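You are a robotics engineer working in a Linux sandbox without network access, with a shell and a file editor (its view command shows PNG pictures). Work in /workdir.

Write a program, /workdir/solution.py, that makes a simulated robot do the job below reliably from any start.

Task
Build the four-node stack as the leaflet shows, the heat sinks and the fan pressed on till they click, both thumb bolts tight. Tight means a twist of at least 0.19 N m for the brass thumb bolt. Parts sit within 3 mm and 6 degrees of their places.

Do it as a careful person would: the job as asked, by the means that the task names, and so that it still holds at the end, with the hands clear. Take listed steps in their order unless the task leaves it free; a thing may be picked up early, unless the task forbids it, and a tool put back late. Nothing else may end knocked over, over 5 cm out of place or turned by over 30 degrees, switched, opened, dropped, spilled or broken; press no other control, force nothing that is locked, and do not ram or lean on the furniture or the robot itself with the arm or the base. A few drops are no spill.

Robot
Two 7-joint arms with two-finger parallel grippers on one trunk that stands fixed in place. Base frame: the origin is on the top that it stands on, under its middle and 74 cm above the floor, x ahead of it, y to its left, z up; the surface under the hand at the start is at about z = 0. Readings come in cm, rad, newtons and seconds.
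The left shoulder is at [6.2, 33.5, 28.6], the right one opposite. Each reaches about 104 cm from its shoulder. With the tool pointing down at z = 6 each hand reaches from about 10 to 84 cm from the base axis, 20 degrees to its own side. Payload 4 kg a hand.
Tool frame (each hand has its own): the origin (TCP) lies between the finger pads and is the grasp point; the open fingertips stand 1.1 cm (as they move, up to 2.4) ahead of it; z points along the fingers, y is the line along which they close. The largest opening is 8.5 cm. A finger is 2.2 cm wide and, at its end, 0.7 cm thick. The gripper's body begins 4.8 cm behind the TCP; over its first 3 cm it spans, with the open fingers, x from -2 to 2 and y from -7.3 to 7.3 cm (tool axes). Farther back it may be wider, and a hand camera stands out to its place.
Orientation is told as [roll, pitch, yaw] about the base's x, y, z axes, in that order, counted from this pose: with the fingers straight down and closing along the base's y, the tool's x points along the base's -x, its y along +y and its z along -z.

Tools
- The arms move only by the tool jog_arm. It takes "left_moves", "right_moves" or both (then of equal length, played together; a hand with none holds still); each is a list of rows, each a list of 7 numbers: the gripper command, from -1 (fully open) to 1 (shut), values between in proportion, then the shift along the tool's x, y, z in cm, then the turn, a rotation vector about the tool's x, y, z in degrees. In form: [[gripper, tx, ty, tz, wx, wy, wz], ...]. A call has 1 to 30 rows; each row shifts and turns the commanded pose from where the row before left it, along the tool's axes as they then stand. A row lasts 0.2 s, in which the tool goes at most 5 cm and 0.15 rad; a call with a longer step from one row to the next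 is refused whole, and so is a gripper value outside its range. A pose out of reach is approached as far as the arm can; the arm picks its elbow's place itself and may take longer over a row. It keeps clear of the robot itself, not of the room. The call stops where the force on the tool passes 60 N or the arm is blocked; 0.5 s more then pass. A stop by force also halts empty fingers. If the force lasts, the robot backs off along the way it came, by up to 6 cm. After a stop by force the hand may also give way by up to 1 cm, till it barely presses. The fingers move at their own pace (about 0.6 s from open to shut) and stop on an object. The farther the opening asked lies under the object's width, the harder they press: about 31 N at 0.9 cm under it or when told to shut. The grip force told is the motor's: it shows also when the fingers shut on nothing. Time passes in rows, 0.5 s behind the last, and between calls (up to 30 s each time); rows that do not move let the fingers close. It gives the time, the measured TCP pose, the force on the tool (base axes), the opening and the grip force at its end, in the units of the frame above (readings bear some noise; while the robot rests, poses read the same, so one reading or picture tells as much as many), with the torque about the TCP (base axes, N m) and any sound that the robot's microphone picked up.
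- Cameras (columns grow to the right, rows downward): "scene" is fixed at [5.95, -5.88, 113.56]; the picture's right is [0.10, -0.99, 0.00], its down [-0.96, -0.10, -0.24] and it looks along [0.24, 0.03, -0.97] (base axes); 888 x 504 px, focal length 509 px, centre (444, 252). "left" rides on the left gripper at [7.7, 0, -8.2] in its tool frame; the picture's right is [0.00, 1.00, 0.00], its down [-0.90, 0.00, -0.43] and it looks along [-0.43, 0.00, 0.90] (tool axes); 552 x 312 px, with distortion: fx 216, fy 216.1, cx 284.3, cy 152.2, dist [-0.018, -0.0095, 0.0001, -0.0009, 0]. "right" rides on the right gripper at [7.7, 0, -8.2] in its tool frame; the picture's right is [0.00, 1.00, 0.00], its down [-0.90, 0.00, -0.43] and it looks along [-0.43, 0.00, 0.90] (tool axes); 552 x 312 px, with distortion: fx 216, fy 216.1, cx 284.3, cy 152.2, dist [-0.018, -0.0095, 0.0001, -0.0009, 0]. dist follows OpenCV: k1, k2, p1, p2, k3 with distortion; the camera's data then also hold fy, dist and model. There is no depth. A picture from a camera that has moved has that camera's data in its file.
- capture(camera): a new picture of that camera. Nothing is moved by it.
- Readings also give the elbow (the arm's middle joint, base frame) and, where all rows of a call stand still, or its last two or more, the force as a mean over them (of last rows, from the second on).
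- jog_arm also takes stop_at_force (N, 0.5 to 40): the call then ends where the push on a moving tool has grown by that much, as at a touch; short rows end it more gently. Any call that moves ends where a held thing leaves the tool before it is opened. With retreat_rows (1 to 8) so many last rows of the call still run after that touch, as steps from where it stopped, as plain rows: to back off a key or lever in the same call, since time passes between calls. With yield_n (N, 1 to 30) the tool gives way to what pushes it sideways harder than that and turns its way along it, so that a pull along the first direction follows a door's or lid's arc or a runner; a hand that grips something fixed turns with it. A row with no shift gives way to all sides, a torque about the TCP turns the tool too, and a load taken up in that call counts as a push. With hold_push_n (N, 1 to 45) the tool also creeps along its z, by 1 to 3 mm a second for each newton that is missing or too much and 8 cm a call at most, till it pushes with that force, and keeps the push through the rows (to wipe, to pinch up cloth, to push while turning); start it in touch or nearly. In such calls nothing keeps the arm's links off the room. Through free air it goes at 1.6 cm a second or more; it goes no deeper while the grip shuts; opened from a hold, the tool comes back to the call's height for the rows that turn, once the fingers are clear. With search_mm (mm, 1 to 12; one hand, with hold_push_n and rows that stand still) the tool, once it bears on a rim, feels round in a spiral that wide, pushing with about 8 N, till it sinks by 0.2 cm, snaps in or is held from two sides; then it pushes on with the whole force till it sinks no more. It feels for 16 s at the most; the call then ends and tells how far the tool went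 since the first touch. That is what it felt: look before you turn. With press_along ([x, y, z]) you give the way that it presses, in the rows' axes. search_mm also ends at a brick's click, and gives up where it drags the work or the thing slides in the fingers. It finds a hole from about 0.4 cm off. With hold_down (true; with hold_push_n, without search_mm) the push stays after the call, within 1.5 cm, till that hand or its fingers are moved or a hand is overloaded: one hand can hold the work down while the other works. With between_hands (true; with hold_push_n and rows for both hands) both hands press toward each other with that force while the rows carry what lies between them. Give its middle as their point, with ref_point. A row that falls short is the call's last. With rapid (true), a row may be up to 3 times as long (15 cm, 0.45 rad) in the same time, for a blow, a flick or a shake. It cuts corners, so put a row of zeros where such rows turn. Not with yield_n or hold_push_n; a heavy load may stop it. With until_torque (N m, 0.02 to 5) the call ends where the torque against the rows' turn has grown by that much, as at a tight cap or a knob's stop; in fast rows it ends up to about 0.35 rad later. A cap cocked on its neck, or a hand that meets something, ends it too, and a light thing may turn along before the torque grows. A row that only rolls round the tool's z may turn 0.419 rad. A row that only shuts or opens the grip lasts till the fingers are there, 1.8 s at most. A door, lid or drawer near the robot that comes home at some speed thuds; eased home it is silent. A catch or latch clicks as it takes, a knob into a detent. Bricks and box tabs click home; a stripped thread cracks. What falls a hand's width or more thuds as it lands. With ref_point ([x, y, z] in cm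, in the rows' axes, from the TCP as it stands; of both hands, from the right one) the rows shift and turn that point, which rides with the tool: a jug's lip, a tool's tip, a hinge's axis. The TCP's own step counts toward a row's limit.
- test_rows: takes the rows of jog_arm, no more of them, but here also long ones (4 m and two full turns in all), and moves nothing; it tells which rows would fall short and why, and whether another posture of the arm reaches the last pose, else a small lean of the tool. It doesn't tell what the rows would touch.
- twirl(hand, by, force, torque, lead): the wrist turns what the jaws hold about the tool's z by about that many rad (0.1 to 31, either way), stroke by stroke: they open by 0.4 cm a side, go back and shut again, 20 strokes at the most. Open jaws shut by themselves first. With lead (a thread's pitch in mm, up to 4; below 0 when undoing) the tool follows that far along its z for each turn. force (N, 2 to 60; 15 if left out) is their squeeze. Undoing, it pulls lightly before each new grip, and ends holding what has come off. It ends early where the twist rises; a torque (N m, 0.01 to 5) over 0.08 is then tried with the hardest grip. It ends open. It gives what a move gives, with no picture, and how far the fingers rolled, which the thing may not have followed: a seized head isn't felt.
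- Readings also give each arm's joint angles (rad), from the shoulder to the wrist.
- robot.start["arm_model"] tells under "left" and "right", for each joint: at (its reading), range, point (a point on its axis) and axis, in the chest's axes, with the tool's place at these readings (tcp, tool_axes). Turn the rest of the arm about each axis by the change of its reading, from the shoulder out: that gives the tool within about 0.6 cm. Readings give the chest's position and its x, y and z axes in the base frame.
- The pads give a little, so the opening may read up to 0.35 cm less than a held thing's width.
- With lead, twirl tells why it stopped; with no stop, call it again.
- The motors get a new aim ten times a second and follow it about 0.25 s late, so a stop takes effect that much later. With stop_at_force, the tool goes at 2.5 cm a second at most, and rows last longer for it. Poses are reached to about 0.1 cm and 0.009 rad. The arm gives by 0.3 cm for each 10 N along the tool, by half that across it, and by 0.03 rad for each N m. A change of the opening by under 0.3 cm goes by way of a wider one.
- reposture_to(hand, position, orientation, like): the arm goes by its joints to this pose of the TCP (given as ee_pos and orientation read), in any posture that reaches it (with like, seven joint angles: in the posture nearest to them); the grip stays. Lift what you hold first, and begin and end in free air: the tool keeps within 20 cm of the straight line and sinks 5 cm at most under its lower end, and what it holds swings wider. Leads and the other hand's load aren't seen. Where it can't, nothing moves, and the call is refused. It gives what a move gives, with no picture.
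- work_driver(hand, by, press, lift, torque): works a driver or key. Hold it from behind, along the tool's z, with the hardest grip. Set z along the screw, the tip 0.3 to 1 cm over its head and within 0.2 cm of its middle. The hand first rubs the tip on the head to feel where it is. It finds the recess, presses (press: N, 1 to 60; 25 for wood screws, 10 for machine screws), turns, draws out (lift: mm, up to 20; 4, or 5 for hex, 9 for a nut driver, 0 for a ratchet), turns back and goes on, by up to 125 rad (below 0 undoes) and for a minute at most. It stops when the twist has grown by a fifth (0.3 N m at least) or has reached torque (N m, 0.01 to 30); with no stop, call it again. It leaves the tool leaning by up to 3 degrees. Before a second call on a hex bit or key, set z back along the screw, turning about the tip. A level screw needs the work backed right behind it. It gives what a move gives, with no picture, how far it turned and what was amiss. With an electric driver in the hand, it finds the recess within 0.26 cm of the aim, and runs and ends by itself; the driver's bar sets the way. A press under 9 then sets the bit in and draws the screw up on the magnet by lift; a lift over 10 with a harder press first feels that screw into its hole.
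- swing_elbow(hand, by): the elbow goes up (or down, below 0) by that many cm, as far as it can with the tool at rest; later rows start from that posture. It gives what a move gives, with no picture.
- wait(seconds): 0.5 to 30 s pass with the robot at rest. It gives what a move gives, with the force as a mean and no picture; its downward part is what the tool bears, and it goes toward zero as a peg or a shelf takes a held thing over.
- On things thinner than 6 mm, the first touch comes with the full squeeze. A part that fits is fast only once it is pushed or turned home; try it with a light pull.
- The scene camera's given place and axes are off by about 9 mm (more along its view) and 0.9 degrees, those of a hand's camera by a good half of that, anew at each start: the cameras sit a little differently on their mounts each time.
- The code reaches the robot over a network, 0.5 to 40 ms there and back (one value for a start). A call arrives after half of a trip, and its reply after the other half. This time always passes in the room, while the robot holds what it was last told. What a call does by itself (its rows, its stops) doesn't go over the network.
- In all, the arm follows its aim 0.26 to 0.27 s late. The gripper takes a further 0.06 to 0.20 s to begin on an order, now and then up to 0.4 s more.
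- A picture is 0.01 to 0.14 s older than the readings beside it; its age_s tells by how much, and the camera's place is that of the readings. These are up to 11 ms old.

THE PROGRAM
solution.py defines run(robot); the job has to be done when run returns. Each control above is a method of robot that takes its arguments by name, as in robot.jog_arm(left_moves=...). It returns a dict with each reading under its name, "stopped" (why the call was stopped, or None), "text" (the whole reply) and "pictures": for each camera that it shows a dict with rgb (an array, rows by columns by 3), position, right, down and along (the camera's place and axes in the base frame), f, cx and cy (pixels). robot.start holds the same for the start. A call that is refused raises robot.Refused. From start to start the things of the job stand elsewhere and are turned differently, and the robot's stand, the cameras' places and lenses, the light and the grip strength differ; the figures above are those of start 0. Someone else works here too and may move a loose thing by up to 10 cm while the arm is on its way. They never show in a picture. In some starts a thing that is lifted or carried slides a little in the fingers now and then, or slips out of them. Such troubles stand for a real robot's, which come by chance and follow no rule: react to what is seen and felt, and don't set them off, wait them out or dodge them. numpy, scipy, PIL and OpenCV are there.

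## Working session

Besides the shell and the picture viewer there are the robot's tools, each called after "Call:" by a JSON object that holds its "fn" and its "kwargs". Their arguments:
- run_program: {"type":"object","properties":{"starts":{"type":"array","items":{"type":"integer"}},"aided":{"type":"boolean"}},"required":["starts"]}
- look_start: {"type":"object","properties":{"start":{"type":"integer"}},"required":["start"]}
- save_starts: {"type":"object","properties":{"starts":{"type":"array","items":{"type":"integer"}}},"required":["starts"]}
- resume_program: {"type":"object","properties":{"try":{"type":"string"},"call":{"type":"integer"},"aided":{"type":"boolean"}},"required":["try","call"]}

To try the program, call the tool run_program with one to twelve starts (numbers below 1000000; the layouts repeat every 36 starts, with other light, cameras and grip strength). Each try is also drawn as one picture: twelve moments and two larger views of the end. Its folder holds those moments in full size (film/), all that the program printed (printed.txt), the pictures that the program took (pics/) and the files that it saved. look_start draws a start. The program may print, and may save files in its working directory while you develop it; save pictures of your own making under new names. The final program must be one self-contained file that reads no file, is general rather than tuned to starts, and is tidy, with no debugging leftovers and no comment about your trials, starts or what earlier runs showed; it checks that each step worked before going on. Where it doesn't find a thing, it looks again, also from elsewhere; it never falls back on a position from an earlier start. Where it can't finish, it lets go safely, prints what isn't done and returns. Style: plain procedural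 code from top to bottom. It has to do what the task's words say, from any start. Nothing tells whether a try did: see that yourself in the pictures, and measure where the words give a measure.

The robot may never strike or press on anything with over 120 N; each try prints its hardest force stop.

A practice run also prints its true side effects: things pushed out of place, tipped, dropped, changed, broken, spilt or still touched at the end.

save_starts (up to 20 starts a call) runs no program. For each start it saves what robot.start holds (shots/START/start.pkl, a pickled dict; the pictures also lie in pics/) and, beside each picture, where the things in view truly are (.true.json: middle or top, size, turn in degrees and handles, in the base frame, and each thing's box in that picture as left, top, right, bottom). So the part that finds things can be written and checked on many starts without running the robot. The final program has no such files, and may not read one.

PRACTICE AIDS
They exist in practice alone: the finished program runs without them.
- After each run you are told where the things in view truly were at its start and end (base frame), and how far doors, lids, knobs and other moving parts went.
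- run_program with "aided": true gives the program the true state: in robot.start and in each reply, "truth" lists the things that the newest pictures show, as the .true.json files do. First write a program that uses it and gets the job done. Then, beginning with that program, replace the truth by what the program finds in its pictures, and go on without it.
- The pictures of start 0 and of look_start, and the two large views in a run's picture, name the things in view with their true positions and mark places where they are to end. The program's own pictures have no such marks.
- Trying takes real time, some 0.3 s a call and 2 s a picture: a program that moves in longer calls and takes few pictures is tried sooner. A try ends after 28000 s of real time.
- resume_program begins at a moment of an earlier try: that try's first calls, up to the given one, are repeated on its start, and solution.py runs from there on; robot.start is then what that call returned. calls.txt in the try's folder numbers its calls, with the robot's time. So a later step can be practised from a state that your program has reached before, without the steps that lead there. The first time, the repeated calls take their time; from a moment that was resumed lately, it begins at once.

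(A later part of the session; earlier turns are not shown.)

View /workdir/viz/a.png

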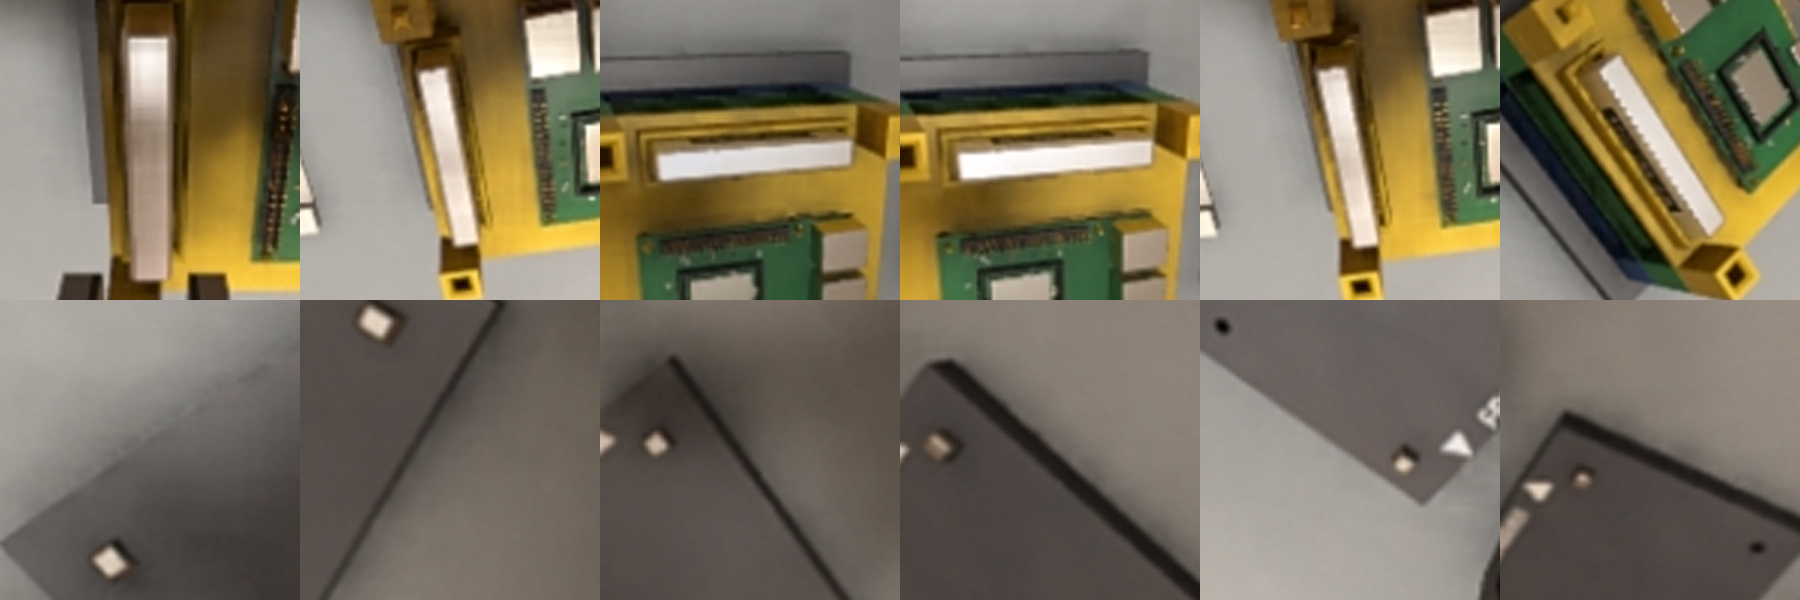

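```bash
cd /workdir && wc -l src/*.py && cat src/50_find.py
```

```text
    23 src/00_head.py
   146 src/10_geometry.py
   176 src/20_models.py
    73 src/25_things.py
   322 src/30_arm.py
   158 src/40_camera.py
    45 src/45_calibrate.py
   277 src/50_find.py
   402 src/55_search.py
   382 src/60_plan.py
   272 src/70_handle.py
   129 src/80_job.py
  2405 total


# ---------------------------------------------------------------- fitting a model to pictures

RESTING = np.array([0.3, 0.3, 1e-4, 1e-5, 1e-5, 0.06])   # how far a pose may be off: flat on a support
LOOSE = np.array([0.3, 0.3, 0.3, 0.1, 0.1, 0.08])        # and tilted or raised in any way
SINK_TOP = np.array([[[x, y, 1.32] for y in np.linspace(-0.9, 0.9, 37)] for x in np.linspace(-1, 1, 15)])
DRIVE_SIDE = np.array([[x, -0.57, z] for x in np.linspace(-3.2, 3.2, 65) for z in np.linspace(0.2, 2.0, 19)])


def paint_maps(view):
    """Per pixel, how well it suits each paint up to "print", from 0 to 255."""
    if "paints" not in view:
        smooth = cv2.GaussianBlur(view["rgb"].astype(np.float32) + 4, (0, 0), 0.8)
        hue, saturation, value = cv2.split(cv2.cvtColor(smooth, cv2.COLOR_RGB2HSV))
        maps = [np.minimum(2 - 1.5 * abs((hue - centre + 180) % 360 - 180) / tolerance,
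                           0.5 + 8 * np.minimum(saturation - least, most - saturation))
                for centre, tolerance, least, most in HUES.values()]
        around = cv2.blur(cv2.dilate(cv2.medianBlur(view["rgb"].max(axis=2), 31), np.ones((41, 41))), (41, 41)) + 4.0
        busy = cv2.GaussianBlur(abs(cv2.Laplacian(value, cv2.CV_32F)), (0, 0), 1.2)
        maps += [2.2 - 4 * value / around, np.minimum(4 * value / around - 2.6, 3.5 - 8 * saturation),
                 np.minimum(4 - 10 * saturation, 8 * value / around - 1), busy / 6]
        view["paints"] = [(255 * np.clip(one, 0, 1)).astype(np.uint8) for one in maps]
    return view["paints"]


def in_sight(view, points, solids):
    """Whether the picture shows each point."""
    eye = camera_pose(view)[:3, 3]
    seen = sample(open_pixels(view), project(view, points)[None], cv2.INTER_NEAREST)[0] > 0
    size = extents(solids)
    between = ((solids[:, :3] + size > np.minimum(points.min(axis=0), eye))
               & (solids[:, :3] - size < np.maximum(points.max(axis=0), eye))).all(axis=1)
    seen[seen] = ~hidden(points[seen], eye, solids[between])
    return seen


def exposure(kind, pose, view, screens):
    """What share of a thing's edges lies in a picture and behind none of the screens."""
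    return in_sight(view, apply(pose, MODELS[kind]["edges"][:60, :3]), screens).mean()


def edge_marks(view, kind, pose, screens, reach, most):
    """Searches a picture across a model's edges, `reach` pixels to each side.

    Gives per edge point its place, the pixels it moves across the edge per cm, and the offsets
    and strengths of the clearest changes of colour there.
    """
    edges = MODELS[kind]["edges"][:most]
    points, directions = apply(pose, edges[:, :3]), edges[:, 3:6] @ pose[:3, :3].T
    sideways = np.cross(directions, unit(points - camera_pose(view)[:3, 3]))
    points += edges[:, 6:] * unit(sideways)
    seen = in_sight(view, points, np.vstack([placed(MODELS[kind]["solids"], pose)[0], screens]))
    seen &= np.linalg.norm(sideways, axis=1) > 0.25
    if not seen.any():
        return np.zeros((0, 16))
    points, directions = points[seen], directions[seen]
    pixels = project(view, points)
    rates = (project(view, points[:, None] + 0.01 * np.eye(3)) - pixels[:, None]) / 0.01
    along = unit(np.einsum("ni,nij->nj", directions, rates))
    across = along[:, ::-1] * [1, -1]
    offsets = np.arange(-reach - 1, reach + 1.1, 0.5)
    lines = pixels[:, None] + across[:, None] * offsets[:, None]
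    image = view["rgb"].astype(np.float32)
    colours = sum(sample(image, lines + side * along[:, None]) for side in (-1.2, 0, 1.2)) / 3
    slopes = np.linalg.norm(colours[:, 3:] - colours[:, :-3], axis=2)
    slopes *= sample(open_pixels(view), lines[:, 2:-1], cv2.INTER_NEAREST)
    strengths = slopes / (slopes + 8 + 0.1 * colours[:, 2:-1].mean(axis=2))
    strengths *= np.sqrt(slopes / (cv2.dilate(slopes, np.ones((1, 11))) + 1e-3))
    before, at, after = slopes[:, :-2], slopes[:, 1:-1], slopes[:, 2:]
    strengths = strengths[:, 1:-1] * ((at > before) & (at >= after))
    places = offsets[2:-3] + 0.25 + np.clip(0.25 * (after - before) / np.maximum(2 * at - before - after, 1e-3), -1, 1)
    best = np.argsort(-strengths, axis=1)[:, :5]
    return np.c_[points, np.einsum("nij,nj->ni", rates, across), np.take_along_axis(places, best, 1),
                 np.take_along_axis(strengths, best, 1)]


def mark_rates(marks, frame):
    """How many pixels each edge point moves for a shift and a turn in the axes of a frame."""
    pulls = marks[:, 3:6] @ frame[:3, :3]
    return np.c_[pulls, np.cross(apply(inverse(frame), marks[:, :3]), pulls)]


def mark_votes(marks, moves, width):
    return marks[:, 11:] * np.exp(-0.5 * ((marks[:, 6:11] - moves[..., None]) / width) ** 2)


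def settle(marks, rates, steps, spread, widths):
    """Draws each trial step toward the marks near it, and gives the one that then fits best."""
    for width in widths:
        votes = mark_votes(marks, steps @ rates.T, width)
        votes /= (votes.sum(axis=2, keepdims=True) + 0.4) * (3 * width) ** 2
        normal = (rates.T * votes.sum(axis=2)[:, None]) @ rates + np.diag(spread ** -2.0)
        steps = np.linalg.solve(normal, ((votes * marks[:, 6:11]).sum(axis=2) @ rates)[..., None])[..., 0]
    return steps[np.argmax(mark_votes(marks, steps @ rates.T, widths[-1]).max(axis=2).sum(axis=1))]


def paint_match(kind, pose, views, screens):
    """How well the model's faces have their paints in the pictures, from 0 to 1."""
    faces = MODELS[kind]["faces"][:250]
    points, paints = apply(pose, faces[:, :3]), faces[:, 3].astype(int)
    solids = np.vstack([placed(MODELS[kind]["solids"], pose)[0], screens])
    sums, counts = np.zeros(len(PAINTS)), np.zeros(len(PAINTS))
    for view in views:
        seen, pixels = in_sight(view, points, solids), project(view, points)
        for paint in np.unique(paints[seen]):
            values = sample(paint_maps(view)[paint], pixels[None, seen & (paints == paint)]) / 255
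            sums[paint] += values.sum()
            counts[paint] += values.size
    return np.mean(sums[counts > 0] / counts[counts > 0]) if counts.any() else 0.0


def drive_sides(pose, views, screens):
    """Per picture of a drive's side: its brightness cell by cell, the cells that show, and a weight."""
    sides = []
    for view in views:
        for side in twins("drive", pose):
            eye, points = apply(inverse(side), camera_pose(view)[:3, 3]) - [0, -0.55, 1.1], apply(side, DRIVE_SIDE)
            seen = in_sight(view, points, screens)
            if eye[1] < 0 and seen.mean() > 0.3:
                brightness = sample(view["rgb"].astype(np.float32), project(view, points)[None])[0].mean(axis=1)
                sides.append((np.log(brightness + 8), seen, -eye[1] / (eye @ eye) * view["focal"][0] * seen.mean()))
    return sides


def correlation(values, pattern):
    covariance = np.mean((values - values.mean()) * (pattern - pattern.mean()))
    return covariance / np.hypot(values.std(), 0.1) / (pattern.std() + 1e-6)


def label_match(pose, views, screens):
    """How clearly a drive's sides show a dark label; its bare metal mirrors whatever colour is around."""
    bare = (abs(DRIVE_SIDE[:, 0]) > 2.2) | (abs(DRIVE_SIDE[:, 2] - 1.1) > 0.52)
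    matches = [(correlation(values[seen], bare[seen]), weight)
               for values, seen, weight in drive_sides(pose, views, screens)]
    matches, weights = zip((0.55, 0.5), *matches)
    return 1.3 * np.average(matches, weights=weights)


def fit(kind, pose, views, screens, spread=RESTING, frame=None, rounds=(30, 1)):
    """Refines a pose until the model's edges lie on those of the pictures; gives it with a score from 0 to 1.

    `spread` tells how far off it may be, as a shift and a turn in the axes of `frame`.
    """
    frame = shift(*middle(kind, pose)) if frame is None else frame
    coarse, fine = (10, 900 // max(len(views), 1), (2, 1.5, 1.2, 1, 0.8, 0.8)), (4, 600, (0.9, 0.7, 0.6))
    support = 0.0
    for trials in rounds:
        reach, most, widths = coarse if trials > 1 else fine
        marks = np.vstack([np.zeros((0, 16))] + [edge_marks(view, kind, pose, screens, reach, most) for view in views])
        if len(marks) < 15:
            return pose, 0.0
        rates = mark_rates(marks, frame)
        steps = RANDOM.normal(0, spread, (trials, 6)) * np.linspace(0, 1.4, trials)[:, None]
        step = settle(marks, rates, steps, spread, widths)
        pose = frame @ nudge(step) @ inverse(frame) @ pose
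        on, before, after = mark_votes(marks, rates @ step + [[0], [-2.2], [2.2]], 0.7).max(axis=2).sum(axis=1)
        support = (on - 0.4 * (before + after)) / (len(marks) + 10)
    if kind == "drive":
        return pose, support * label_match(pose, views, screens)
    return pose, support * (0.2 + 0.8 * paint_match(kind, pose, views, screens))


def nearest_views(views, point, count=5):
    """The closest pictures that show a point."""
    showing = [view for view in views if sample(open_pixels(view), project(view, [[point]]), cv2.INTER_NEAREST)[0, 0]]
    return sorted(showing, key=lambda view: np.linalg.norm(camera_pose(view)[:3, 3] - point))[:count]


def calibrate_by_parts(things, views):
    """Refines both cameras' mounts together with the places of parts that lie flat on the bench."""
    for widths in ((2.5, 2, 1.5, 1, 1), (1, 0.8, 0.6, 0.6)):
        marks, rates = [], []
        for i, thing in enumerate(things):
            screens = thing_solids(standing(thing), "solids")
            for view in nearest_views(views, thing["pose"][:3, 3], 12):
                marks.append(edge_marks(view, thing["kind"], thing["pose"], screens, 6, 400))
                rates.append(np.zeros((len(marks[-1]), 2 + len(things), 6)))
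                rates[-1][:, HANDS.index(view["hand"])] = -mark_rates(marks[-1], camera_pose(view))
                rates[-1][:, 2 + i] = mark_rates(marks[-1], thing["pose"])
        spread = np.r_[np.tile([0.3, 0.3, 0.6, 0.01, 0.01, 0.01], 2), np.tile(RESTING, len(things))]
        steps = settle(np.vstack(marks), np.vstack(rates).reshape(-1, len(spread)), 0 * spread[None], spread, widths)
        steps = steps.reshape(-1, 6)
        for hand, step in zip(HANDS, steps):
            ARMS[hand]["mount"] = ARMS[hand]["mount"] @ nudge(step)
        for thing, step in zip(things, steps[2:]):
            thing["pose"] = thing["pose"] @ nudge(step)
        LOG("mount change", *[np.r_[s[:3], np.degrees(s[3:])] for s in steps[:2]])  #DEV


# ---------------------------------------------------------------- searching the bench

CELL = np.array([0.25, 0.25, 0.4])
BEARINGS = 8


def evidence(views, low, high):
    """Sweeps level planes through a box and averages what the pictures show at each cell.

    The maps hold, per level, the edges of each bearing followed by the paints.
    """
    xs, ys, zs = [np.arange(a, b + 0.01, step) for a, b, step in zip(low, high, CELL)]
    angles = 2 * np.pi * np.arange(BEARINGS) / BEARINGS
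    sums = np.zeros((len(zs), len(xs), len(ys), 3 + PAINTS.index("print")), np.float32)
    weights = np.full((len(zs), len(xs), len(ys), 1), 0.05, np.float32)
    for view in views:
        eye = camera_pose(view)[:3, 3]
        image = cv2.GaussianBlur(np.sqrt(view["rgb"].astype(np.float32) + 10), (0, 0), 28 / max(eye[2] - low[2], 10))
        paints = np.dstack(paint_maps(view))
        for level, z in enumerate(zs):
            points = np.stack(np.meshgrid(xs, ys, z, indexing="ij"), axis=-1)[:, :, 0]
            pixels = project(view, points)
            squares = np.einsum("ijk,ijk->ij", points - eye, points - eye)
            weight = cv2.erode(sample(open_pixels(view), pixels, cv2.INTER_NEAREST), np.ones((3, 3)))
            weight = (weight * 900.0 * max(eye[2] - z, 0) / squares ** 1.5).astype(np.float32)
            plane = sample(image, pixels)
            dx, dy = cv2.Sobel(plane, cv2.CV_32F, 0, 1), cv2.Sobel(plane, cv2.CV_32F, 1, 0)
            xx, yy, xy = [cv2.transform(term, np.ones((1, 3))) for term in (dx * dx, dy * dy, dx * dy)]
            scale = 255 * weight / (xx + yy + 5 * np.sqrt(xx + yy) + 1e-3)
            sums[level, :, :, :2] += np.dstack([(yy - xx) * scale, -2 * xy * scale])
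            sums[level, :, :, 2:] += sample(paints, pixels, cv2.INTER_NEAREST) * weight[..., None]
            weights[level] += weight[..., None]
    maps = np.moveaxis(sums / weights, 3, 0)
    edges = [np.cos(angle) * maps[0] + np.sin(angle) * maps[1] for angle in angles]
    return {"low": np.array(low, float), "maps": np.array(edges + list(maps[2:]), np.int16)}


def template(kind, rest, top):
    """A resting model's level edges and faces that show from above: points, bearings, paints and weights."""
    model = MODELS[kind]
    edges, faces = model["edges"][:500], model["faces"][:300]
    points = apply(rest, np.vstack([edges[:, :3], faces[:, :3]]))
    directions, solids = edges[:, 3:6] @ rest[:3, :3].T, placed(model["solids"], rest)[0]
    points[:len(edges)] += edges[:, 6:] * np.cross(directions, [0, 0, 1])
    shown = np.mean([~hidden(points, points + [12 * np.cos(a), 12 * np.sin(a), 30], solids) for a in range(6)], axis=0)
    shown *= points[:, 2] < top
    level = abs(directions[:, 2]) < 0.92
    chosen = np.flatnonzero(level & (shown[:len(edges)] > 0.3))[:int(4.5 * np.sqrt(len(edges)))]
    rows = [np.c_[points[chosen], np.arctan2(directions[chosen, 1], directions[chosen, 0]), 0 * chosen - 1,
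                  shown[chosen] / shown[chosen].sum()]]
    paints = np.unique(faces[:, 3])
    for paint in paints:
        mine = np.flatnonzero((faces[:, 3] == paint) & (shown[len(edges):] > 0.6))[:24]
        rows += [np.r_[points[len(edges) + i], 0, paint, 0.4 / len(paints) / len(mine)] for i in mine]
    return np.vstack(rows)


def proposals(kind, field, rests, yaws, count, screens, rises=1):
    """The poses of a model that suit the evidence best, over resting poses, yaws, places and `rises` levels."""
    maps, found = field["maps"], []
    levels, rows, columns = maps.shape[1:]
    for rest in rests:
        marks = template(kind, rest, field["low"][2] + levels * CELL[2])
        margin = int(np.linalg.norm(marks[:, :2], axis=1).max(initial=0) / CELL[0]) + 2
        for yaw in yaws:
            cells = np.round((apply(turn(2, yaw), marks[:, :3]) - [0, 0, field["low"][2]]) / CELL).astype(int)
            bearings = np.round((marks[:, 3] + np.radians(yaw)) / np.pi * BEARINGS) % BEARINGS
            channels = np.where(marks[:, 4] < 0, bearings, BEARINGS + marks[:, 4]).astype(int)
            total = np.zeros((rises, rows + 2 * margin, columns + 2 * margin), np.float32)
            for (i, j, k), channel, weight in zip(cells.tolist(), channels, marks[:, 5].astype(np.float32)):
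                if 0 <= k < levels:
                    layers = weight * maps[channel, k:k + rises]
                    total[:len(layers), margin - i:margin - i + rows, margin - j:margin - j + columns] += layers
            best = total.max(axis=0)
            peaks = np.argwhere((best == cv2.dilate(best, np.ones((7, 7)))) & (best > 0.3 * best.max()))
            for i, j in peaks[np.argsort(-best[tuple(peaks.T)])[:count]]:
                place = np.array([i - margin, j - margin, total[:, i, j].argmax()]) * CELL + [*field["low"][:2], 0]
                found.append((best[i, j], shift(*place) @ turn(2, yaw) @ rest))
    poses, known = [], [middle(kind, thing["pose"]) for thing in of_kind(kind) if ORDER.count(kind) > 1]
    for _, pose in sorted(found, key=lambda entry: -entry[0]):
        if any(np.linalg.norm(middle(kind, pose) - spot) < 2 for spot in known):
            continue
        if not any(same_pose(kind, pose, kept, 1.2, 20) for kept in poses) and not overlaps(kind, pose, screens, 0.7):
            poses.append(pose)
            if len(poses) == count:
                break
    return poses
```

```bash
cd /workdir && cat src/55_search.py
```

```text
# ---------------------------------------------------------------- keeping track of the things

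def yaws_of(kind, period=None):
    """Turns about the upright axis that move a thing's corners by half a cm each."""
    step = np.degrees(0.5 / np.hypot(*MODELS[kind]["hull"][0, 12:14]))
    return spaced(0, period or MODELS[kind]["period"], min(step, 15))


def footprints(field, things, margin):
    """Which cells of the evidence lie under these things."""
    mask = np.zeros(field["maps"].shape[2:], np.uint8)
    signs = np.array(np.meshgrid([-1, 1], [-1, 1], [-1, 1])).reshape(3, 8).T
    for solid in thing_solids(things):
        corners = solid[:3] + (signs * (solid[12:15] + margin)) @ axes_of(solid).T
        cells = np.round((corners - field["low"]) / CELL)[:, [1, 0]].astype(np.int32)
        cv2.fillConvexPoly(mask, cv2.convexHull(cells), 1)
    return mask > 0


def tilted_proposals(kind, views, spot, rest, yaws, screens):
    """Poses near a spot and up to 1.6 cm above it in which a thing leans on others."""
    rests = [shift(0, 0, spot[2]) @ laid(kind, turn(2, way) @ turn(0, tilt) @ turn(2, -way) @ rest)
             for tilt, ways in ((0, 1), (13, 8), (27, 12)) for way in np.arange(ways) * 360 / ways]
    reach = np.linalg.norm(MODELS[kind]["hull"][0, 12:15]) + 2.4
    height = max(0.65 * reach, np.ptp(heights_of(kind, rest)) + 1)
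    near = evidence(nearest_views(views, spot, 8), spot - [reach, reach, 0], spot + [reach, reach, height])
    return proposals(kind, near, rests, yaws, 6, screens, rises=5)


def board_proposals(views, field, screens, others):
    """Boards often lean on other things, so each green patch is searched over tilts and heights as well."""
    green = field["maps"][BEARINGS + PAINTS.index("green"), :7].mean(axis=0)
    green[footprints(field, [thing for thing in others if thing["kind"] in ("green deck", "board")], 0.5)] = 0
    green = cv2.GaussianBlur(green, (0, 0), 7, borderType=cv2.BORDER_CONSTANT)
    peaks = np.argwhere((green == cv2.dilate(green, np.ones((25, 25)))) & (green > 15))
    spots = [field["low"] + CELL * [*cell, 0] for cell in peaks[np.argsort(-green[tuple(peaks.T)])[:6]]]
    return sum((tilted_proposals("board", views, spot, np.eye(4), range(0, 360, 10), screens) for spot in spots), [])


def ranked(kind, tries, views, screens):
    """Fits each trial pose within its spread; gives scores and poses, the best first. What hardly shows counts less."""
    found = []
    for pose, spread in tries:
        showing = nearest_views(views, middle(kind, pose), 6)
        pose, score = fit(kind, pose, showing, screens, spread, rounds=(30, 10, 1))
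        shares = sorted(exposure(kind, pose, view, screens) for view in showing)
        if spread is LOOSE:
            score *= 0.85 if kind in SMALL_PARTS else 0.95
        found.append((score * min(sum(shares[-3:]) / 1.7, len(shares) / 3, 1), pose))
    return sorted(found, key=lambda entry: -entry[0])


def rests_of(kind, steep):
    """The turns in which a fallen thing lies low or, if `steep`, stands on an edge or leans on something."""
    lying = {"drive": [(0, 0), (0, 50), (0, -50), (0, 90)], "heat sink": [(0, 0), (0, 90), (1, 90)],
             "fan": [(0, 0), (0, 90), (0, 180)], "bolt": [(0, 86)], "board": [(0, 0), (1, 191)]}
    leaning = {"drive": [turn(1, 55) @ turn(0, 90)], "heat sink": [], "fan": [], "bolt": [turn(0, 25), turn(0, 50)]}
    if steep:
        return leaning.get(kind, [turn(axis, tilt) for axis in (0, 1) for tilt in (-90, -55, 55, 90)])
    return [turn(*side) for side in lying.get(kind, [(0, 0), (0, 180)])]


def fallen_tries(kind, views, low, high, screens, steep=False):
    """Trial poses, each with its spread, for a thing that lies any way up with its lowest point within a box."""
    field, tries = evidence(views, low, np.add(high, [0, 0, 10.8 if steep else 3.6])), []
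    for rest in (shift(0, 0, low[2]) @ laid(kind, rotation) for rotation in rests_of(kind, steep)):
        yaws = yaws_of(kind, 180 if kind in SMALL_PARTS and not steep else 360)
        tries += [(pose, RESTING) for pose in proposals(kind, field, [rest], yaws, 4, screens)]
        for pose in proposals(kind, field, [rest], yaws, 3, screens, rises=int((high[2] - low[2]) / CELL[2]) + 1):
            spot = np.r_[middle(kind, pose)[:2], max(heights_of(kind, pose)[0] - 1.2, 0)]
            leaning = tilted_proposals(kind, views, spot, pose_of([0, 0, 0], pose[:3, :3]), range(-15, 20, 5), screens)
            tries += [(one, LOOSE) for one in [pose] + leaning]
    return tries


def findings(kind, views, field):
    """Scores and poses at which things of a kind may lie within the evidence, the best first."""
    others = standing()
    screens, flat = thing_solids(others, "solids"), [np.eye(4)]
    if kind == "bolt":
        without_holes = thing_solids(standing(*of_kind("holder")), "solids")
        poses = proposals(kind, field, [shift(0, 0, HOLDER_FLOOR)], [0], 10, without_holes)
        tries = [(pose, np.array([0.3, 0.3, 0.1, 0.01, 0.01, 1e-5])) for pose in poses]
    elif kind == "holder":
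        feet = [thing["pose"][:3, 3] * [1, 1, 0] for thing in others if thing["kind"] == "bolt"]
        tries = [(shift(*(a + b) / 2) @ turn(2, np.degrees(np.arctan2(*(b - a)[1::-1]))), RESTING)
                 for a, b in zip(feet, feet[1:])]
    elif kind == "board":
        poses = board_proposals(views, field, screens, others)
        tries = [(pose, LOOSE) for pose in poses] + [(pose, RESTING) for pose in poses if pose[2, 3] < 0.1]
    else:
        count = {"drive": 45, "heat sink": 16}.get(kind, 5)
        poses = proposals(kind, field, flat, yaws_of(kind), count, screens)
        if kind in ("base", "roof"):
            poses += [pose @ turn(2, yaw) for pose in poses for yaw in (90, 180, 270)]
        if kind == "drive":
            poses += [pose @ shift(0, y, 0) for pose in poses for y in (-0.9, 0.9)]
            poses += proposals(kind, field, [laid(kind, turn(0, 90))], yaws_of(kind), 6, screens)
            poses += [rack["pose"] @ shift(0, y, 0.5) for rack in of_kind("rack") for y in RACK_SLOTS]
        tries = [(pose, RESTING) for pose in poses]
    return ranked(kind, tries, views, screens)


def sure_score(kind):
    """From this score on, a fit is taken for the thing itself and not for something that resembles it."""
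    return {"fan": 0.3, "heat sink": 0.27, "board": 0.17, "bolt": 0.17}.get(kind, 0.21)


def has_room(kind, pose):
    """Whether a thing could lie in this pose beside all those that are known."""
    known = of_kind(kind)
    if any(distance(pose, one["pose"]) < 1 for one in known) or overlaps(kind, pose, thing_solids(known), 0.3):
        return False
    if kind in ORDER and pose[1, 3] > STATE["side wall"] + 92:
        return False
    if kind == "heat sink" and STACK:   # the dark gaps between the decks look like heat sinks
        x, y, z = apply(inverse(STACK[0]["pose"]), middle(kind, pose))
        if abs(x) < 7.3 and abs(y) < 6.7 and z < top_plate()["pose"][2, 3]:
            return False
    if kind == "holder" or (kind == "bolt" and pose[2, 2] > 0.9):
        return True
    depth = {"drive": 0.2, "heat sink": 0.35, "board": 0.35, "bolt": 0.4}.get(kind, 0.68)
    return not overlaps(kind, pose, thing_solids(standing(), "solids"), depth)


def accept(kind, number, found, trusted=True):
    """Adds the best findings of a kind to the known things, until there are `number` of them."""
    for score, pose in sorted(found, key=lambda entry: -entry[0]):
        if score > 0.08 and has_room(kind, pose): LOG("found" if len(of_kind(kind)) < number else "  spare", kind, round(score, 2), DESC(pose))  #DEV
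        if len(of_kind(kind)) < number and score > max(sure_score(kind) - 0.12, 0.09) and has_room(kind, pose):
            THINGS.append({"kind": kind, "pose": pose, "seated": False, "sure": trusted and score > sure_score(kind),
                           "tumbled": not trusted or pose[2, 2] < 0.8, "score": score})


def discover(kind, number, views, field):
    accept(kind, number, findings(kind, views, field))


def mark_clutter(field):
    """Whatever is coloured and not a known thing belongs to another job and is kept clear of."""
    kinds = [BEARINGS + PAINTS.index(paint) for paint in ("blue", "green", "red", "wood", "brass")]
    odd = (field["maps"][kinds, 2].sum(axis=0) > 170) & ~footprints(field, THINGS, 1.0)
    rows, columns = np.array(odd.shape) // 12
    share = odd[:rows * 12, :columns * 12].reshape(rows, 12, columns, 12).mean(axis=(1, 3))
    for i, j in np.argwhere(share > 0.2):
        x, y, _ = field["low"] + CELL * [12 * i + 5.5, 12 * j + 5.5, 0]
        if STATE["side wall"] + 65 < y < STATE["side wall"] + 100 and 5 < x < STATE["back wall"] - 20:
            THINGS.append({"kind": "clutter", "pose": shift(x, y, 0), "seated": False})


def paper_signs(views, plane, along):
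    """For each place along a sloping plane: how clearly white paper begins there, ends there, and is printed on."""
    points = apply(plane, np.stack(np.meshgrid(0, along, np.arange(1, 22, 0.4), indexing="ij"), axis=-1)[0])
    sums, weights = 0, 25
    for view in views:
        pixels = project(view, points)
        white = np.log(sample(view["rgb"].min(axis=2), pixels) + 10.0)
        seen = cv2.erode(sample(open_pixels(view), pixels, cv2.INTER_NEAREST), np.ones((21, 1)), borderValue=0)
        around = cv2.dilate(white, np.ones((15, 1)))
        signs = [np.roll(white, -2 * way, axis=0) - np.roll(around, 9 * way, axis=0) for way in (1, -1)]
        sums = sums + (seen * np.clip(signs + [around - white], -0.1, 0.25)).sum(axis=2)
        weights = weights + seen.sum(axis=1)
    return sums / weights


def find_leaflets(views):
    """Two leaflets lean side by side in front of the back wall: finds them by their print and their white margins."""
    along, half = STATE["side wall"] + np.arange(0, 140, 0.25), int(MODELS["leaflet"]["hull"][0, 13] / 0.25)
    planes = [shift(STATE["back wall"] - away, 0, 0.55) for away in np.arange(16, 25, 0.5)]
    begins, ends, printed = np.stack([paper_signs(views, plane @ turn(1, 30), along) for plane in planes], axis=1)
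    merits = begins[:, :-2 * half] + cv2.dilate(ends, np.ones((9, 1)))[:, 2 * half:]
    merits += 3 * cv2.blur(printed, (2 * half, 1))[:, half:-half]
    for _ in range(2):
        i, j = np.unravel_index(merits.argmax(), merits.shape)
        _d = abs(np.arange(merits.shape[1]) - j); _s = merits.max(), merits[:, (_d > 16) & (_d < 168)].max()  #DEV
        merits[:, max(j - 2 * half, 0):j + 2 * half] = -1
        tries = [(planes[i] @ shift(0, along[j], 0) @ turn(2, yaw) @ shift(0, 0.25 * half, 0) @ turn(1, 30),
                  np.array([0.3, 0.1, 0.1, 1e-5, 0.01, 0.01])) for yaw in range(-4, 5)]
        pose = ranked("leaflet", tries, views, thing_solids([]))[0][1]
        THINGS.append({"kind": "leaflet", "pose": pose, "seated": False})
        THINGS[-1]["score"] = _s; LOG("found leaflet", np.array(_s), DESC(THINGS[-1]["pose"]))  #DEV
    for view in views:
        del view["open"]


def bench_evidence(views, height=2.8):
    return evidence(views, [-4, STATE["side wall"], 0], [STATE["back wall"], STATE["side wall"] + 100, height])


def take_stock(views):
    """Finds the leaflets, the fixtures and all parts in the pictures of a survey."""
    back, side = STATE["back wall"], STATE["side wall"]
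    find_leaflets(views)
    field = bench_evidence(views, 4.4)
    for kind in (*DECKS, "roof", "fan", "base"):
        discover(kind, 1, views, field)
    calibrate_by_parts([thing for thing in THINGS if thing["kind"] != "leaflet"], views)
    for kind, number in (("mat", 1), ("rack", 1), ("board", 4)):
        discover(kind, number, views, field)
    mark_clutter(field)
    discover("bolt", 2, views, evidence(views, [20, side, 13.8], [back, side + 40, 15.0]))
    field["maps"] = field["maps"][..., :int(78 / CELL[1])]
    for kind, number in (("holder", 1), ("heat sink", 4), ("drive", 4)):
        field["maps"][:, :, footprints(field, THINGS, 0.3)] = 0
        discover(kind, number, views, field)


def first_survey():
    """Surveys the bench from high up and well away from its back, where tall things may stand."""
    views = [make_view(hand, STATE["robot"].start["pictures"][hand]) for hand in HANDS]
    find_walls(views)
    side, STATE["back wall"] = STATE["side wall"], 68
    MODELS["unseen"] = {"hull": solids_of([[44, side, 0, 80, side + 130, 16], [57, side + 19, 0, 80, side + 130, 27]])}
    THINGS.append({"kind": "unseen", "pose": np.eye(4)})
    views += survey(bench_spots())
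    THINGS.clear()
    for hand in HANDS:
        calibrate_by_features(hand, views)
    find_walls(views)
    take_stock(views)


def look_around(point, count, ranges=(24, 30, 37), unlike=(), facing=(0, 0, 1)):
    """Pictures of a point from several sides, by the arm that is at work if it stands well to it."""
    reaches = np.array([np.linalg.norm(point[:2] - ARMS[hand]["points"][0, :2]) for hand in HANDS])
    awkwardness = abs(reaches - np.clip(reaches, 16, 62)) + [3 * parked(hand) for hand in HANDS]
    views = []
    for _ in range(count):
        views += filter(None, [look_at(HANDS[awkwardness.argmin()], point, ranges, [*unlike, *views], 0.5, facing)])
    return views


def forget(thing):
    THINGS[:] = [one for one in THINGS if one is not thing]


def shift_thing(thing, pose):
    """Gives a thing a new pose; if it is part of the stack, the whole stack follows it."""
    change = pose @ inverse(thing["pose"])
    for one in STACK if thing["seated"] else [thing]:
        one["pose"] = change @ one["pose"]


def support_factor(kind, pose, solids):
    """1 for a pose in which a thing lies flat or is propped up by others, less for one that it can't keep."""
    own, centre = MODELS[kind]["solids"], shift(*middle(kind, pose))
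    gap, height = [clearance(placed(own, pose), under)[0] for under in (solids, bench_solids())]
    falls = RANDOM.normal([0, 0, -0.4, 0, 0, 0], [0.15, 0.15, 0, 0.12, 0.12, 0.12], (60, 6))
    lower = [centre @ nudge(fall) @ inverse(centre) @ pose for fall in falls]
    held_up = clearance(placed(own, lower), np.vstack([solids, bench_solids()]), 0.1).max() < 0
    return (height > -0.25) * (1 if held_up and (gap < 0.3 or abs(pose[2, :3]).max() > 0.99) else 0.55)


def search(kind, views, spot, reach, guesses=(), steep=False):
    """Scores and poses, the best first, of a part that may lie any way up within `reach` of a spot."""
    first, last = np.array([[-4, STATE["side wall"]], [STATE["back wall"], STATE["side wall"] + 99]])
    low, high = np.clip(spot[:2] - reach, first, last - 5), np.clip(spot[:2] + reach, first + 5, last)
    bottom, top = (13.8, 15.0) if kind == "bolt" else (0, 4.4)
    field, screens = evidence(views, [*low, bottom], [*high, top]), thing_solids(standing(), "solids")
    if kind in SMALL_PARTS:
        field["maps"][:, :, footprints(field, standing(), 0.3)] = 0
    tries = [(pose, spread) for pose in guesses for spread in (RESTING, LOOSE)]
    for way in {False, steep}:
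        tries += fallen_tries(kind, views, [*low, 0], [*high, 3.6], screens, way)
    if STACK and np.linalg.norm(spot[:2] - STACK[0]["pose"][:2, 3]) < reach + 6:
        plate = top_plate()["pose"][:3, 3]
        tries += fallen_tries(kind, views, plate - [10, 10, 0], plate + [10, 10, 3.6], screens)
        if [kind] == ORDER[len(STACK) - 1:len(STACK)]:
            tries += [(seat_pose(kind), RESTING)] + [(seat_pose(kind) @ shift(0, 0, z), LOOSE) for z in (0.3, 0.6, 0.9)]
    found = findings(kind, views, field)
    found += [(score * support_factor(kind, pose, screens), pose)
              for score, pose in ranked(kind, tries, views, screens) if score > 0.05]
    return sorted((entry for entry in found if has_room(kind, entry[1])), key=lambda entry: -entry[0])


def refresh(views, spot, reach):
    """Follows the known things near a spot that the pictures show to have been shifted or turned."""
    for thing in [top_plate() for _ in STACK[:1]] + standing(*STACK, *of_kind("leaflet"), *of_kind("clutter")):
        kind, before = thing["kind"], thing["pose"]
        hull = placed(MODELS[kind]["hull"], before)[0, -1]
        showing = nearest_views(views, hull[:3], 6)
        if len(showing) < 3 or np.linalg.norm(hull[:2] - spot[:2]) > reach:
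            continue
        forget(thing)
        screens = thing_solids(standing(*STACK * thing["seated"]), "solids")
        score, pose = ranked(kind, [(before, RESTING)], showing, screens)[0]
        if score < (0.08 if kind in SMALL_PARTS else 1.3 * sure_score(kind)):
            wide, top = 10 + np.linalg.norm(hull[12:15]), hull[2] + extents(hull)[2]
            field = evidence(showing, [*hull[:2] - wide, max(top - 3.4, 0)], [*hull[:2] + wide, top + 0.3])
            poses = proposals(kind, field, [shift(*-hull[:2], 0) @ before], range(-80, 81, 4), 4, screens[:0])
            for better, moved in ranked(kind, [(one, RESTING) for one in poses], showing, screens)[:1]:
                score, pose = (better, moved) if better > 1.3 * score else (score, pose)
        THINGS.append(thing)
        needed = (0.9 if kind in SMALL_PARTS else 0.6) * sure_score(kind)
        if score > needed and not same_pose(kind, pose, before, 0.25, 3):
            LOG("NOTE moved", kind, round(score, 2), DESC(before), DESC(pose))  #DEV
            shift_thing(thing, pose)


def look_under(pose):
    """Searches the place from which a thing was lifted for small parts that are still missing."""
    missing = [kind for kind in SMALL_PARTS if sum(thing["sure"] for thing in of_kind(kind)) < ORDER.count(kind)]
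    views = look_around(pose[:3, 3], 3 * bool(missing))
    for kind in missing:
        found = [entry for entry in search(kind, views, pose[:3, 3], 8) if entry[0] > 0.85 * sure_score(kind)]
        accept(kind, len(of_kind(kind)) + 2, found, trusted=False)


def fin_signs(pose, views, screens):
    """Above zero if a heat sink's top shows the stripes of its fins, below zero if it is seen to be smooth."""
    points, across, stripes = apply(pose, SINK_TOP), SINK_TOP[0, :, 1], []
    window = np.hanning(len(across)) / np.hanning(len(across)).sum()
    for view in views:
        pixels, ahead = project(view, points), (camera_pose(view)[:3, 3] - points[0, 0]) @ pose[:3, 2] > 0
        if ahead and np.linalg.norm(pixels[0, 0] - pixels[0, -1]) > 14 and in_sight(view, points[7], screens).all():
            brightness = sample(view["rgb"].astype(np.float32), pixels).mean(axis=(0, 2))
            stripes.append(abs(window * (brightness - window @ brightness) @ np.exp(2j * np.pi * across / FIN_PITCH)))
    LOG("fins", np.array(stripes))  #DEV
    return max(stripes, default=0.35) - 0.35


def label_signs(pose, views, screens):
    """Above zero if the two dark gaps between the words of a drive's label lie as they do when it stands upright."""
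    x, line = DRIVE_SIDE[:, 0], abs(DRIVE_SIDE[:, 2] - 1.1) < 0.25
    pattern = line * sum(side * np.exp(-((x + side * gap) / 0.13) ** 2) for gap in (-0.47, 0.83) for side in (-1, 1))
    sides = drive_sides(pose, views, screens)
    return sum(weight * (values @ pattern) for values, seen, weight in sides if seen[line].all()) / 600


def hub_signs(pose, views, screens):
    """Above zero if a fan's top shows the bright label amid its blades, below zero if it is seen to have none."""
    points = apply(pose, [[r * np.cos(a), r * np.sin(a), 2.02] for r in (0.7, 1.6) for a in spaced(0, 2 * np.pi, 0.4)])
    rings = [sample(view["rgb"], project(view, points)[None]).reshape(2, -1).mean(axis=1) + 8 for view in views
             if (camera_pose(view)[:3, 3] - points[0]) @ pose[:3, 2] > 0 and in_sight(view, points, screens).all()]
    return max((np.log(label / blades) for label, blades in rings), default=0.7) - 0.7


def right_way_up(kind, pose):
    """A heat sink, a drive or a fan has the same outline upside down: gives the pose that close pictures bear out."""
    signs = {"heat sink": fin_signs, "drive": label_signs, "fan": hub_signs}[kind]
    normal = pose[:3, 1 if kind == "drive" else 2]
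    views, screens = [], thing_solids(standing(), "solids")
    for facing in (normal, -normal):
        views += look_around(middle(kind, pose), 1, (17, 20, 24, 30), views, facing if facing[2] > -0.6 else -facing)
    closer = fit(kind, pose, views, screens, RESTING / 3, rounds=(6, 1))[0]
    flip = shift(0, 0, 2 * MODELS[kind]["hull"][0, 2]) @ turn(1, 180)
    LOG("way up", kind, signs(closer, views, screens), signs(closer @ flip, views, screens))  #DEV
    return pose @ flip if signs(closer @ flip, views, screens) > signs(closer, views, screens) + 0.15 else pose


def spot_of(kind, pose):
    """Where to look for a thing that was let go of in this pose; for a bolt so high that the hand stays above it."""
    x, y, z = middle(kind, pose)
    floor = top_plate()["pose"][2, 3] if STACK and np.linalg.norm([x, y] - STACK[0]["pose"][:2, 3]) < 8 else 0
    return np.array([x, y, np.clip(z, 11, floor + 11) if kind == "bolt" else min(z, floor + 1.5)])


def find_again(thing):
    """Searches around a thing's last pose, then farther out, then by the best find; tells whether it was found."""
    forget(thing)
    kind, guesses, views = thing["kind"], [thing["pose"]], []
    for guess, reach, ranges, steep in ((0, 13, (24, 30, 37), False), (0, 27, (34, 40, 28), True),
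                                        (-1, 8, (20, 24, 30, 37), True)):
        spot = spot_of(kind, guesses[guess])
        views += look_around(spot, 3, ranges)
        refresh(views, spot, reach + 5)
        score, pose = (search(kind, views, spot, reach, guesses, steep) + [(0, guesses[0])])[0]
        LOG("found again", kind, reach, round(score, 2), DESC(pose), middle(kind, pose))  #DEV
        guesses.append(pose)
        if thing["sure"] and same_pose(kind, pose, guesses[0], 0.7, 10):
            score *= 1.7
        if score > sure_score(kind) and np.linalg.norm(spot_of(kind, pose) - spot) < 11:
            break
    if score < 0.7 * sure_score(kind):
        return False
    thing["tumbled"] |= pose[2, 2] < 0.8
    thing.update(pose=right_way_up(kind, pose) if kind in BLOCKS and thing["tumbled"] else pose, sure=True, score=score)
    THINGS.append(thing)
    return True


def find_stack():
    spot = top_plate()["pose"][:3, 3]
    refresh(look_around(spot, 3), spot, 20)


def search_bench(kind):
    """Surveys the whole bench anew and, if a thing of a kind may be missing, looks closely at the best finds."""
    views, centre, tried = survey(bench_spots(5.0)), np.array([35, STATE["side wall"] + 45, 0]), []
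    refresh(views, centre, 60)
    certain = [one for one in of_kind(kind)
               if one["seated"] or not one["tumbled"] or one["score"] > 1.2 * sure_score(kind)]
    if len(certain) >= max(ORDER.count(kind), 1):
        return
    for score, pose in search(kind, views, centre, 45):
        if score > 0.07 and len(tried) < 3 and not alike(tried, pose, 5, 180).any():
            tried.append(pose)
            LOG("NOTE candidate", kind, round(score, 2), DESC(pose))  #DEV
            if find_again({"kind": kind, "pose": pose, "seated": False, "sure": False, "tumbled": True}):
                return
```

```bash
cd /workdir && cat src/80_job.py
```

```text
# ---------------------------------------------------------------- the bolts

RUNNING_TORQUE = 0.1
FINAL_TORQUES = (0.27, 0.25, 0.235, 0.22)   # N m, less each time the knob slips; the task asks for at least 0.19


def make_room():
    """Shoves the bare base away from the robot's column if no hand could turn a bolt where it stands."""
    for _ in range(3):
        cost = stroke_cost(STACK[0])
        plan = cheapest(plan_push(STACK[0], (1.5, 3, 4.5), stroke_cost) if cost > 14 else [])
        LOG("ROOM", cost, plan["cost"], plan.get("stroke"))  #DEV
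        if "thing" not in plan or plan["cost"] >= cost:
            return
        if not push(plan):
            MISSES.append(plan["tool"])
        find_stack()


def turn_down(hand, start, angle):
    """Turns a knob stroke by stroke, held lightly while it runs free; tells whether it twice bore a final torque."""
    turned, firm, holds, slips = 0.0, False, 0, 0
    whole_thread = 360 * THREAD_LENGTH / THREAD_PITCH
    for _ in range(150):
        move_line(hand, start, 3.5)
        set_opening(hand, 0 if firm else KNOB_WIDTH - 0.4)
        stroke, pace, torque = (40, 0.6, FINAL_TORQUES[min(slips, 3)]) if firm else (angle, 3.5, RUNNING_TORQUE)
        move_line(hand, start @ turn(2, stroke) @ shift(0, 0, THREAD_PITCH * stroke / 360), pace, until_torque=torque)
        resisted = stopped_by("torque")
        turned += np.degrees(step_between(start, tool_pose(hand))[5])
        LOG("stroke", round(turned), firm, resisted, reading(hand, "ft_force"), reading(hand, "ft_torque")[2], reading(hand, "finger_force"))  #DEV
        start = shift(*np.clip(0.004 * reading(hand, "ft_force"), -0.03, 0.03) * [1, 1, 0]) @ start
        holds = holds + 1 if firm and resisted else 0
        slips = slips if resisted else (slips + 1) * firm
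        firm = resisted or turned > 1.15 * whole_thread
        set_opening(hand, KNOB_WIDTH + 1.0)
        if holds == 2 or turned > 1.4 * whole_thread:
            break
    move_line(hand, start, 3.5)
    return holds == 2


def knob_offset(bolt, hole, view):
    """How far a bolt's knob is seen from where it sits when screwed home, as a shift."""
    spread = np.array([0.05, 0.05, 0.15, 1e-5, 1e-5, 1e-5])
    fits = [fit("bolt", shift(0, 0, rise) @ hole, [view], screens_for(bolt), spread, rounds=(10, 1))
            for rise in (0, THREAD_LENGTH)]
    LOG("knob", *[((pose - hole)[:3, 3] * 10, round(score, 2)) for pose, score in fits])  #DEV
    return (max(fits, key=lambda entry: entry[1])[0] - hole)[:3, 3]


def tighten(bolt):
    """Screws a bolt that stands in its hole down to the final torque; tells whether it is then tight and home."""
    home = inverse(top_plate()["pose"]) @ shift(0, 0, -THREAD_LENGTH) @ bolt["pose"]
    for _ in range(3):
        plans = plan_strokes(top_plate()["pose"] @ home, standing(bolt))
        if not plans:
            return False
        plan = min(plans, key=lambda one: one["cost"] + np.sum(miss_costs(one["tool"])))
        hand = plan["hand"]
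        LOG("TIGHTEN", hand, plan["angle"], plan["cost"], plan["posture"])  #DEV
        MISSES.append(plan["tool"])
        set_opening(hand, KNOB_WIDTH + 1.0)
        view = take_view(hand) if travel(hand, plan["posture"]) else None
        roof = check_plate(view) if view else None
        if roof is None:
            find_stack()
            continue
        start = plan["tool"].copy()
        start[:2, 3] = (roof @ home)[:2, 3] + knob_offset(bolt, roof @ home, view)[:2]
        move_line(hand, lifted(start, 3.0))
        tight = move_line(hand, start, 0.5, stop_at_force=5) and turn_down(hand, start, plan["angle"])
        move_line(hand, lifted(start, 4.0), 1.0)
        view = take_view(hand)
        roof = check_plate(view)
        if tight and roof is not None and knob_offset(bolt, roof @ home, view)[2] < 0.6 * THREAD_LENGTH:
            return True
    return False


# ---------------------------------------------------------------- the job

def build(undone):
    """Works through the list of steps and strikes out each one that is done."""
    first_survey()
    for _ in range(2):
        if not of_kind("base"):
            search_bench("base")
    if not of_kind("base"):
        return
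    STACK.extend(of_kind("base"))
    STACK[0]["seated"] = True
    for thing in standing(*STACK):
        if thing["kind"] in ORDER and not thing["sure"]:
            find_again(thing)
    make_room()
    for kind in ORDER:
        if not install(kind):
            return
        undone.remove(f"fit the {kind}")
    for bolt in [thing for thing in STACK if thing["kind"] == "bolt"]:
        if tighten(bolt):
            undone.remove("tighten a bolt")


def run(robot):
    for collection in (STATE, ARMS, THINGS, STACK, MISSES):
        collection.clear()
    STATE.update(robot=robot, reply=robot.start, clicked=False)
    for hand in HANDS:
        learn_arm(hand)
    build_plate_models()
    build_part_models()
    build_fixture_models()
    build_grasps()
    undone = [f"fit the {kind}" for kind in ORDER] + ["tighten a bolt"] * 2
    try:
        build(undone)
    except (robot.Refused, ArithmeticError, LookupError, ValueError) as error:
        print("Could not go on:", repr(error))
        LOG("CRASH", __import__("traceback").format_exc())  #DEV
    for hand in sorted(HANDS, key=parked):
        if ARMS[hand]["load"]:
            set_aside(hand)
        park(hand)
    print("Not done: " + ", ".join(undone) if undone else "The stack is built and both bolts are tight.")
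    LOG("RESULT", undone)  #DEV
```

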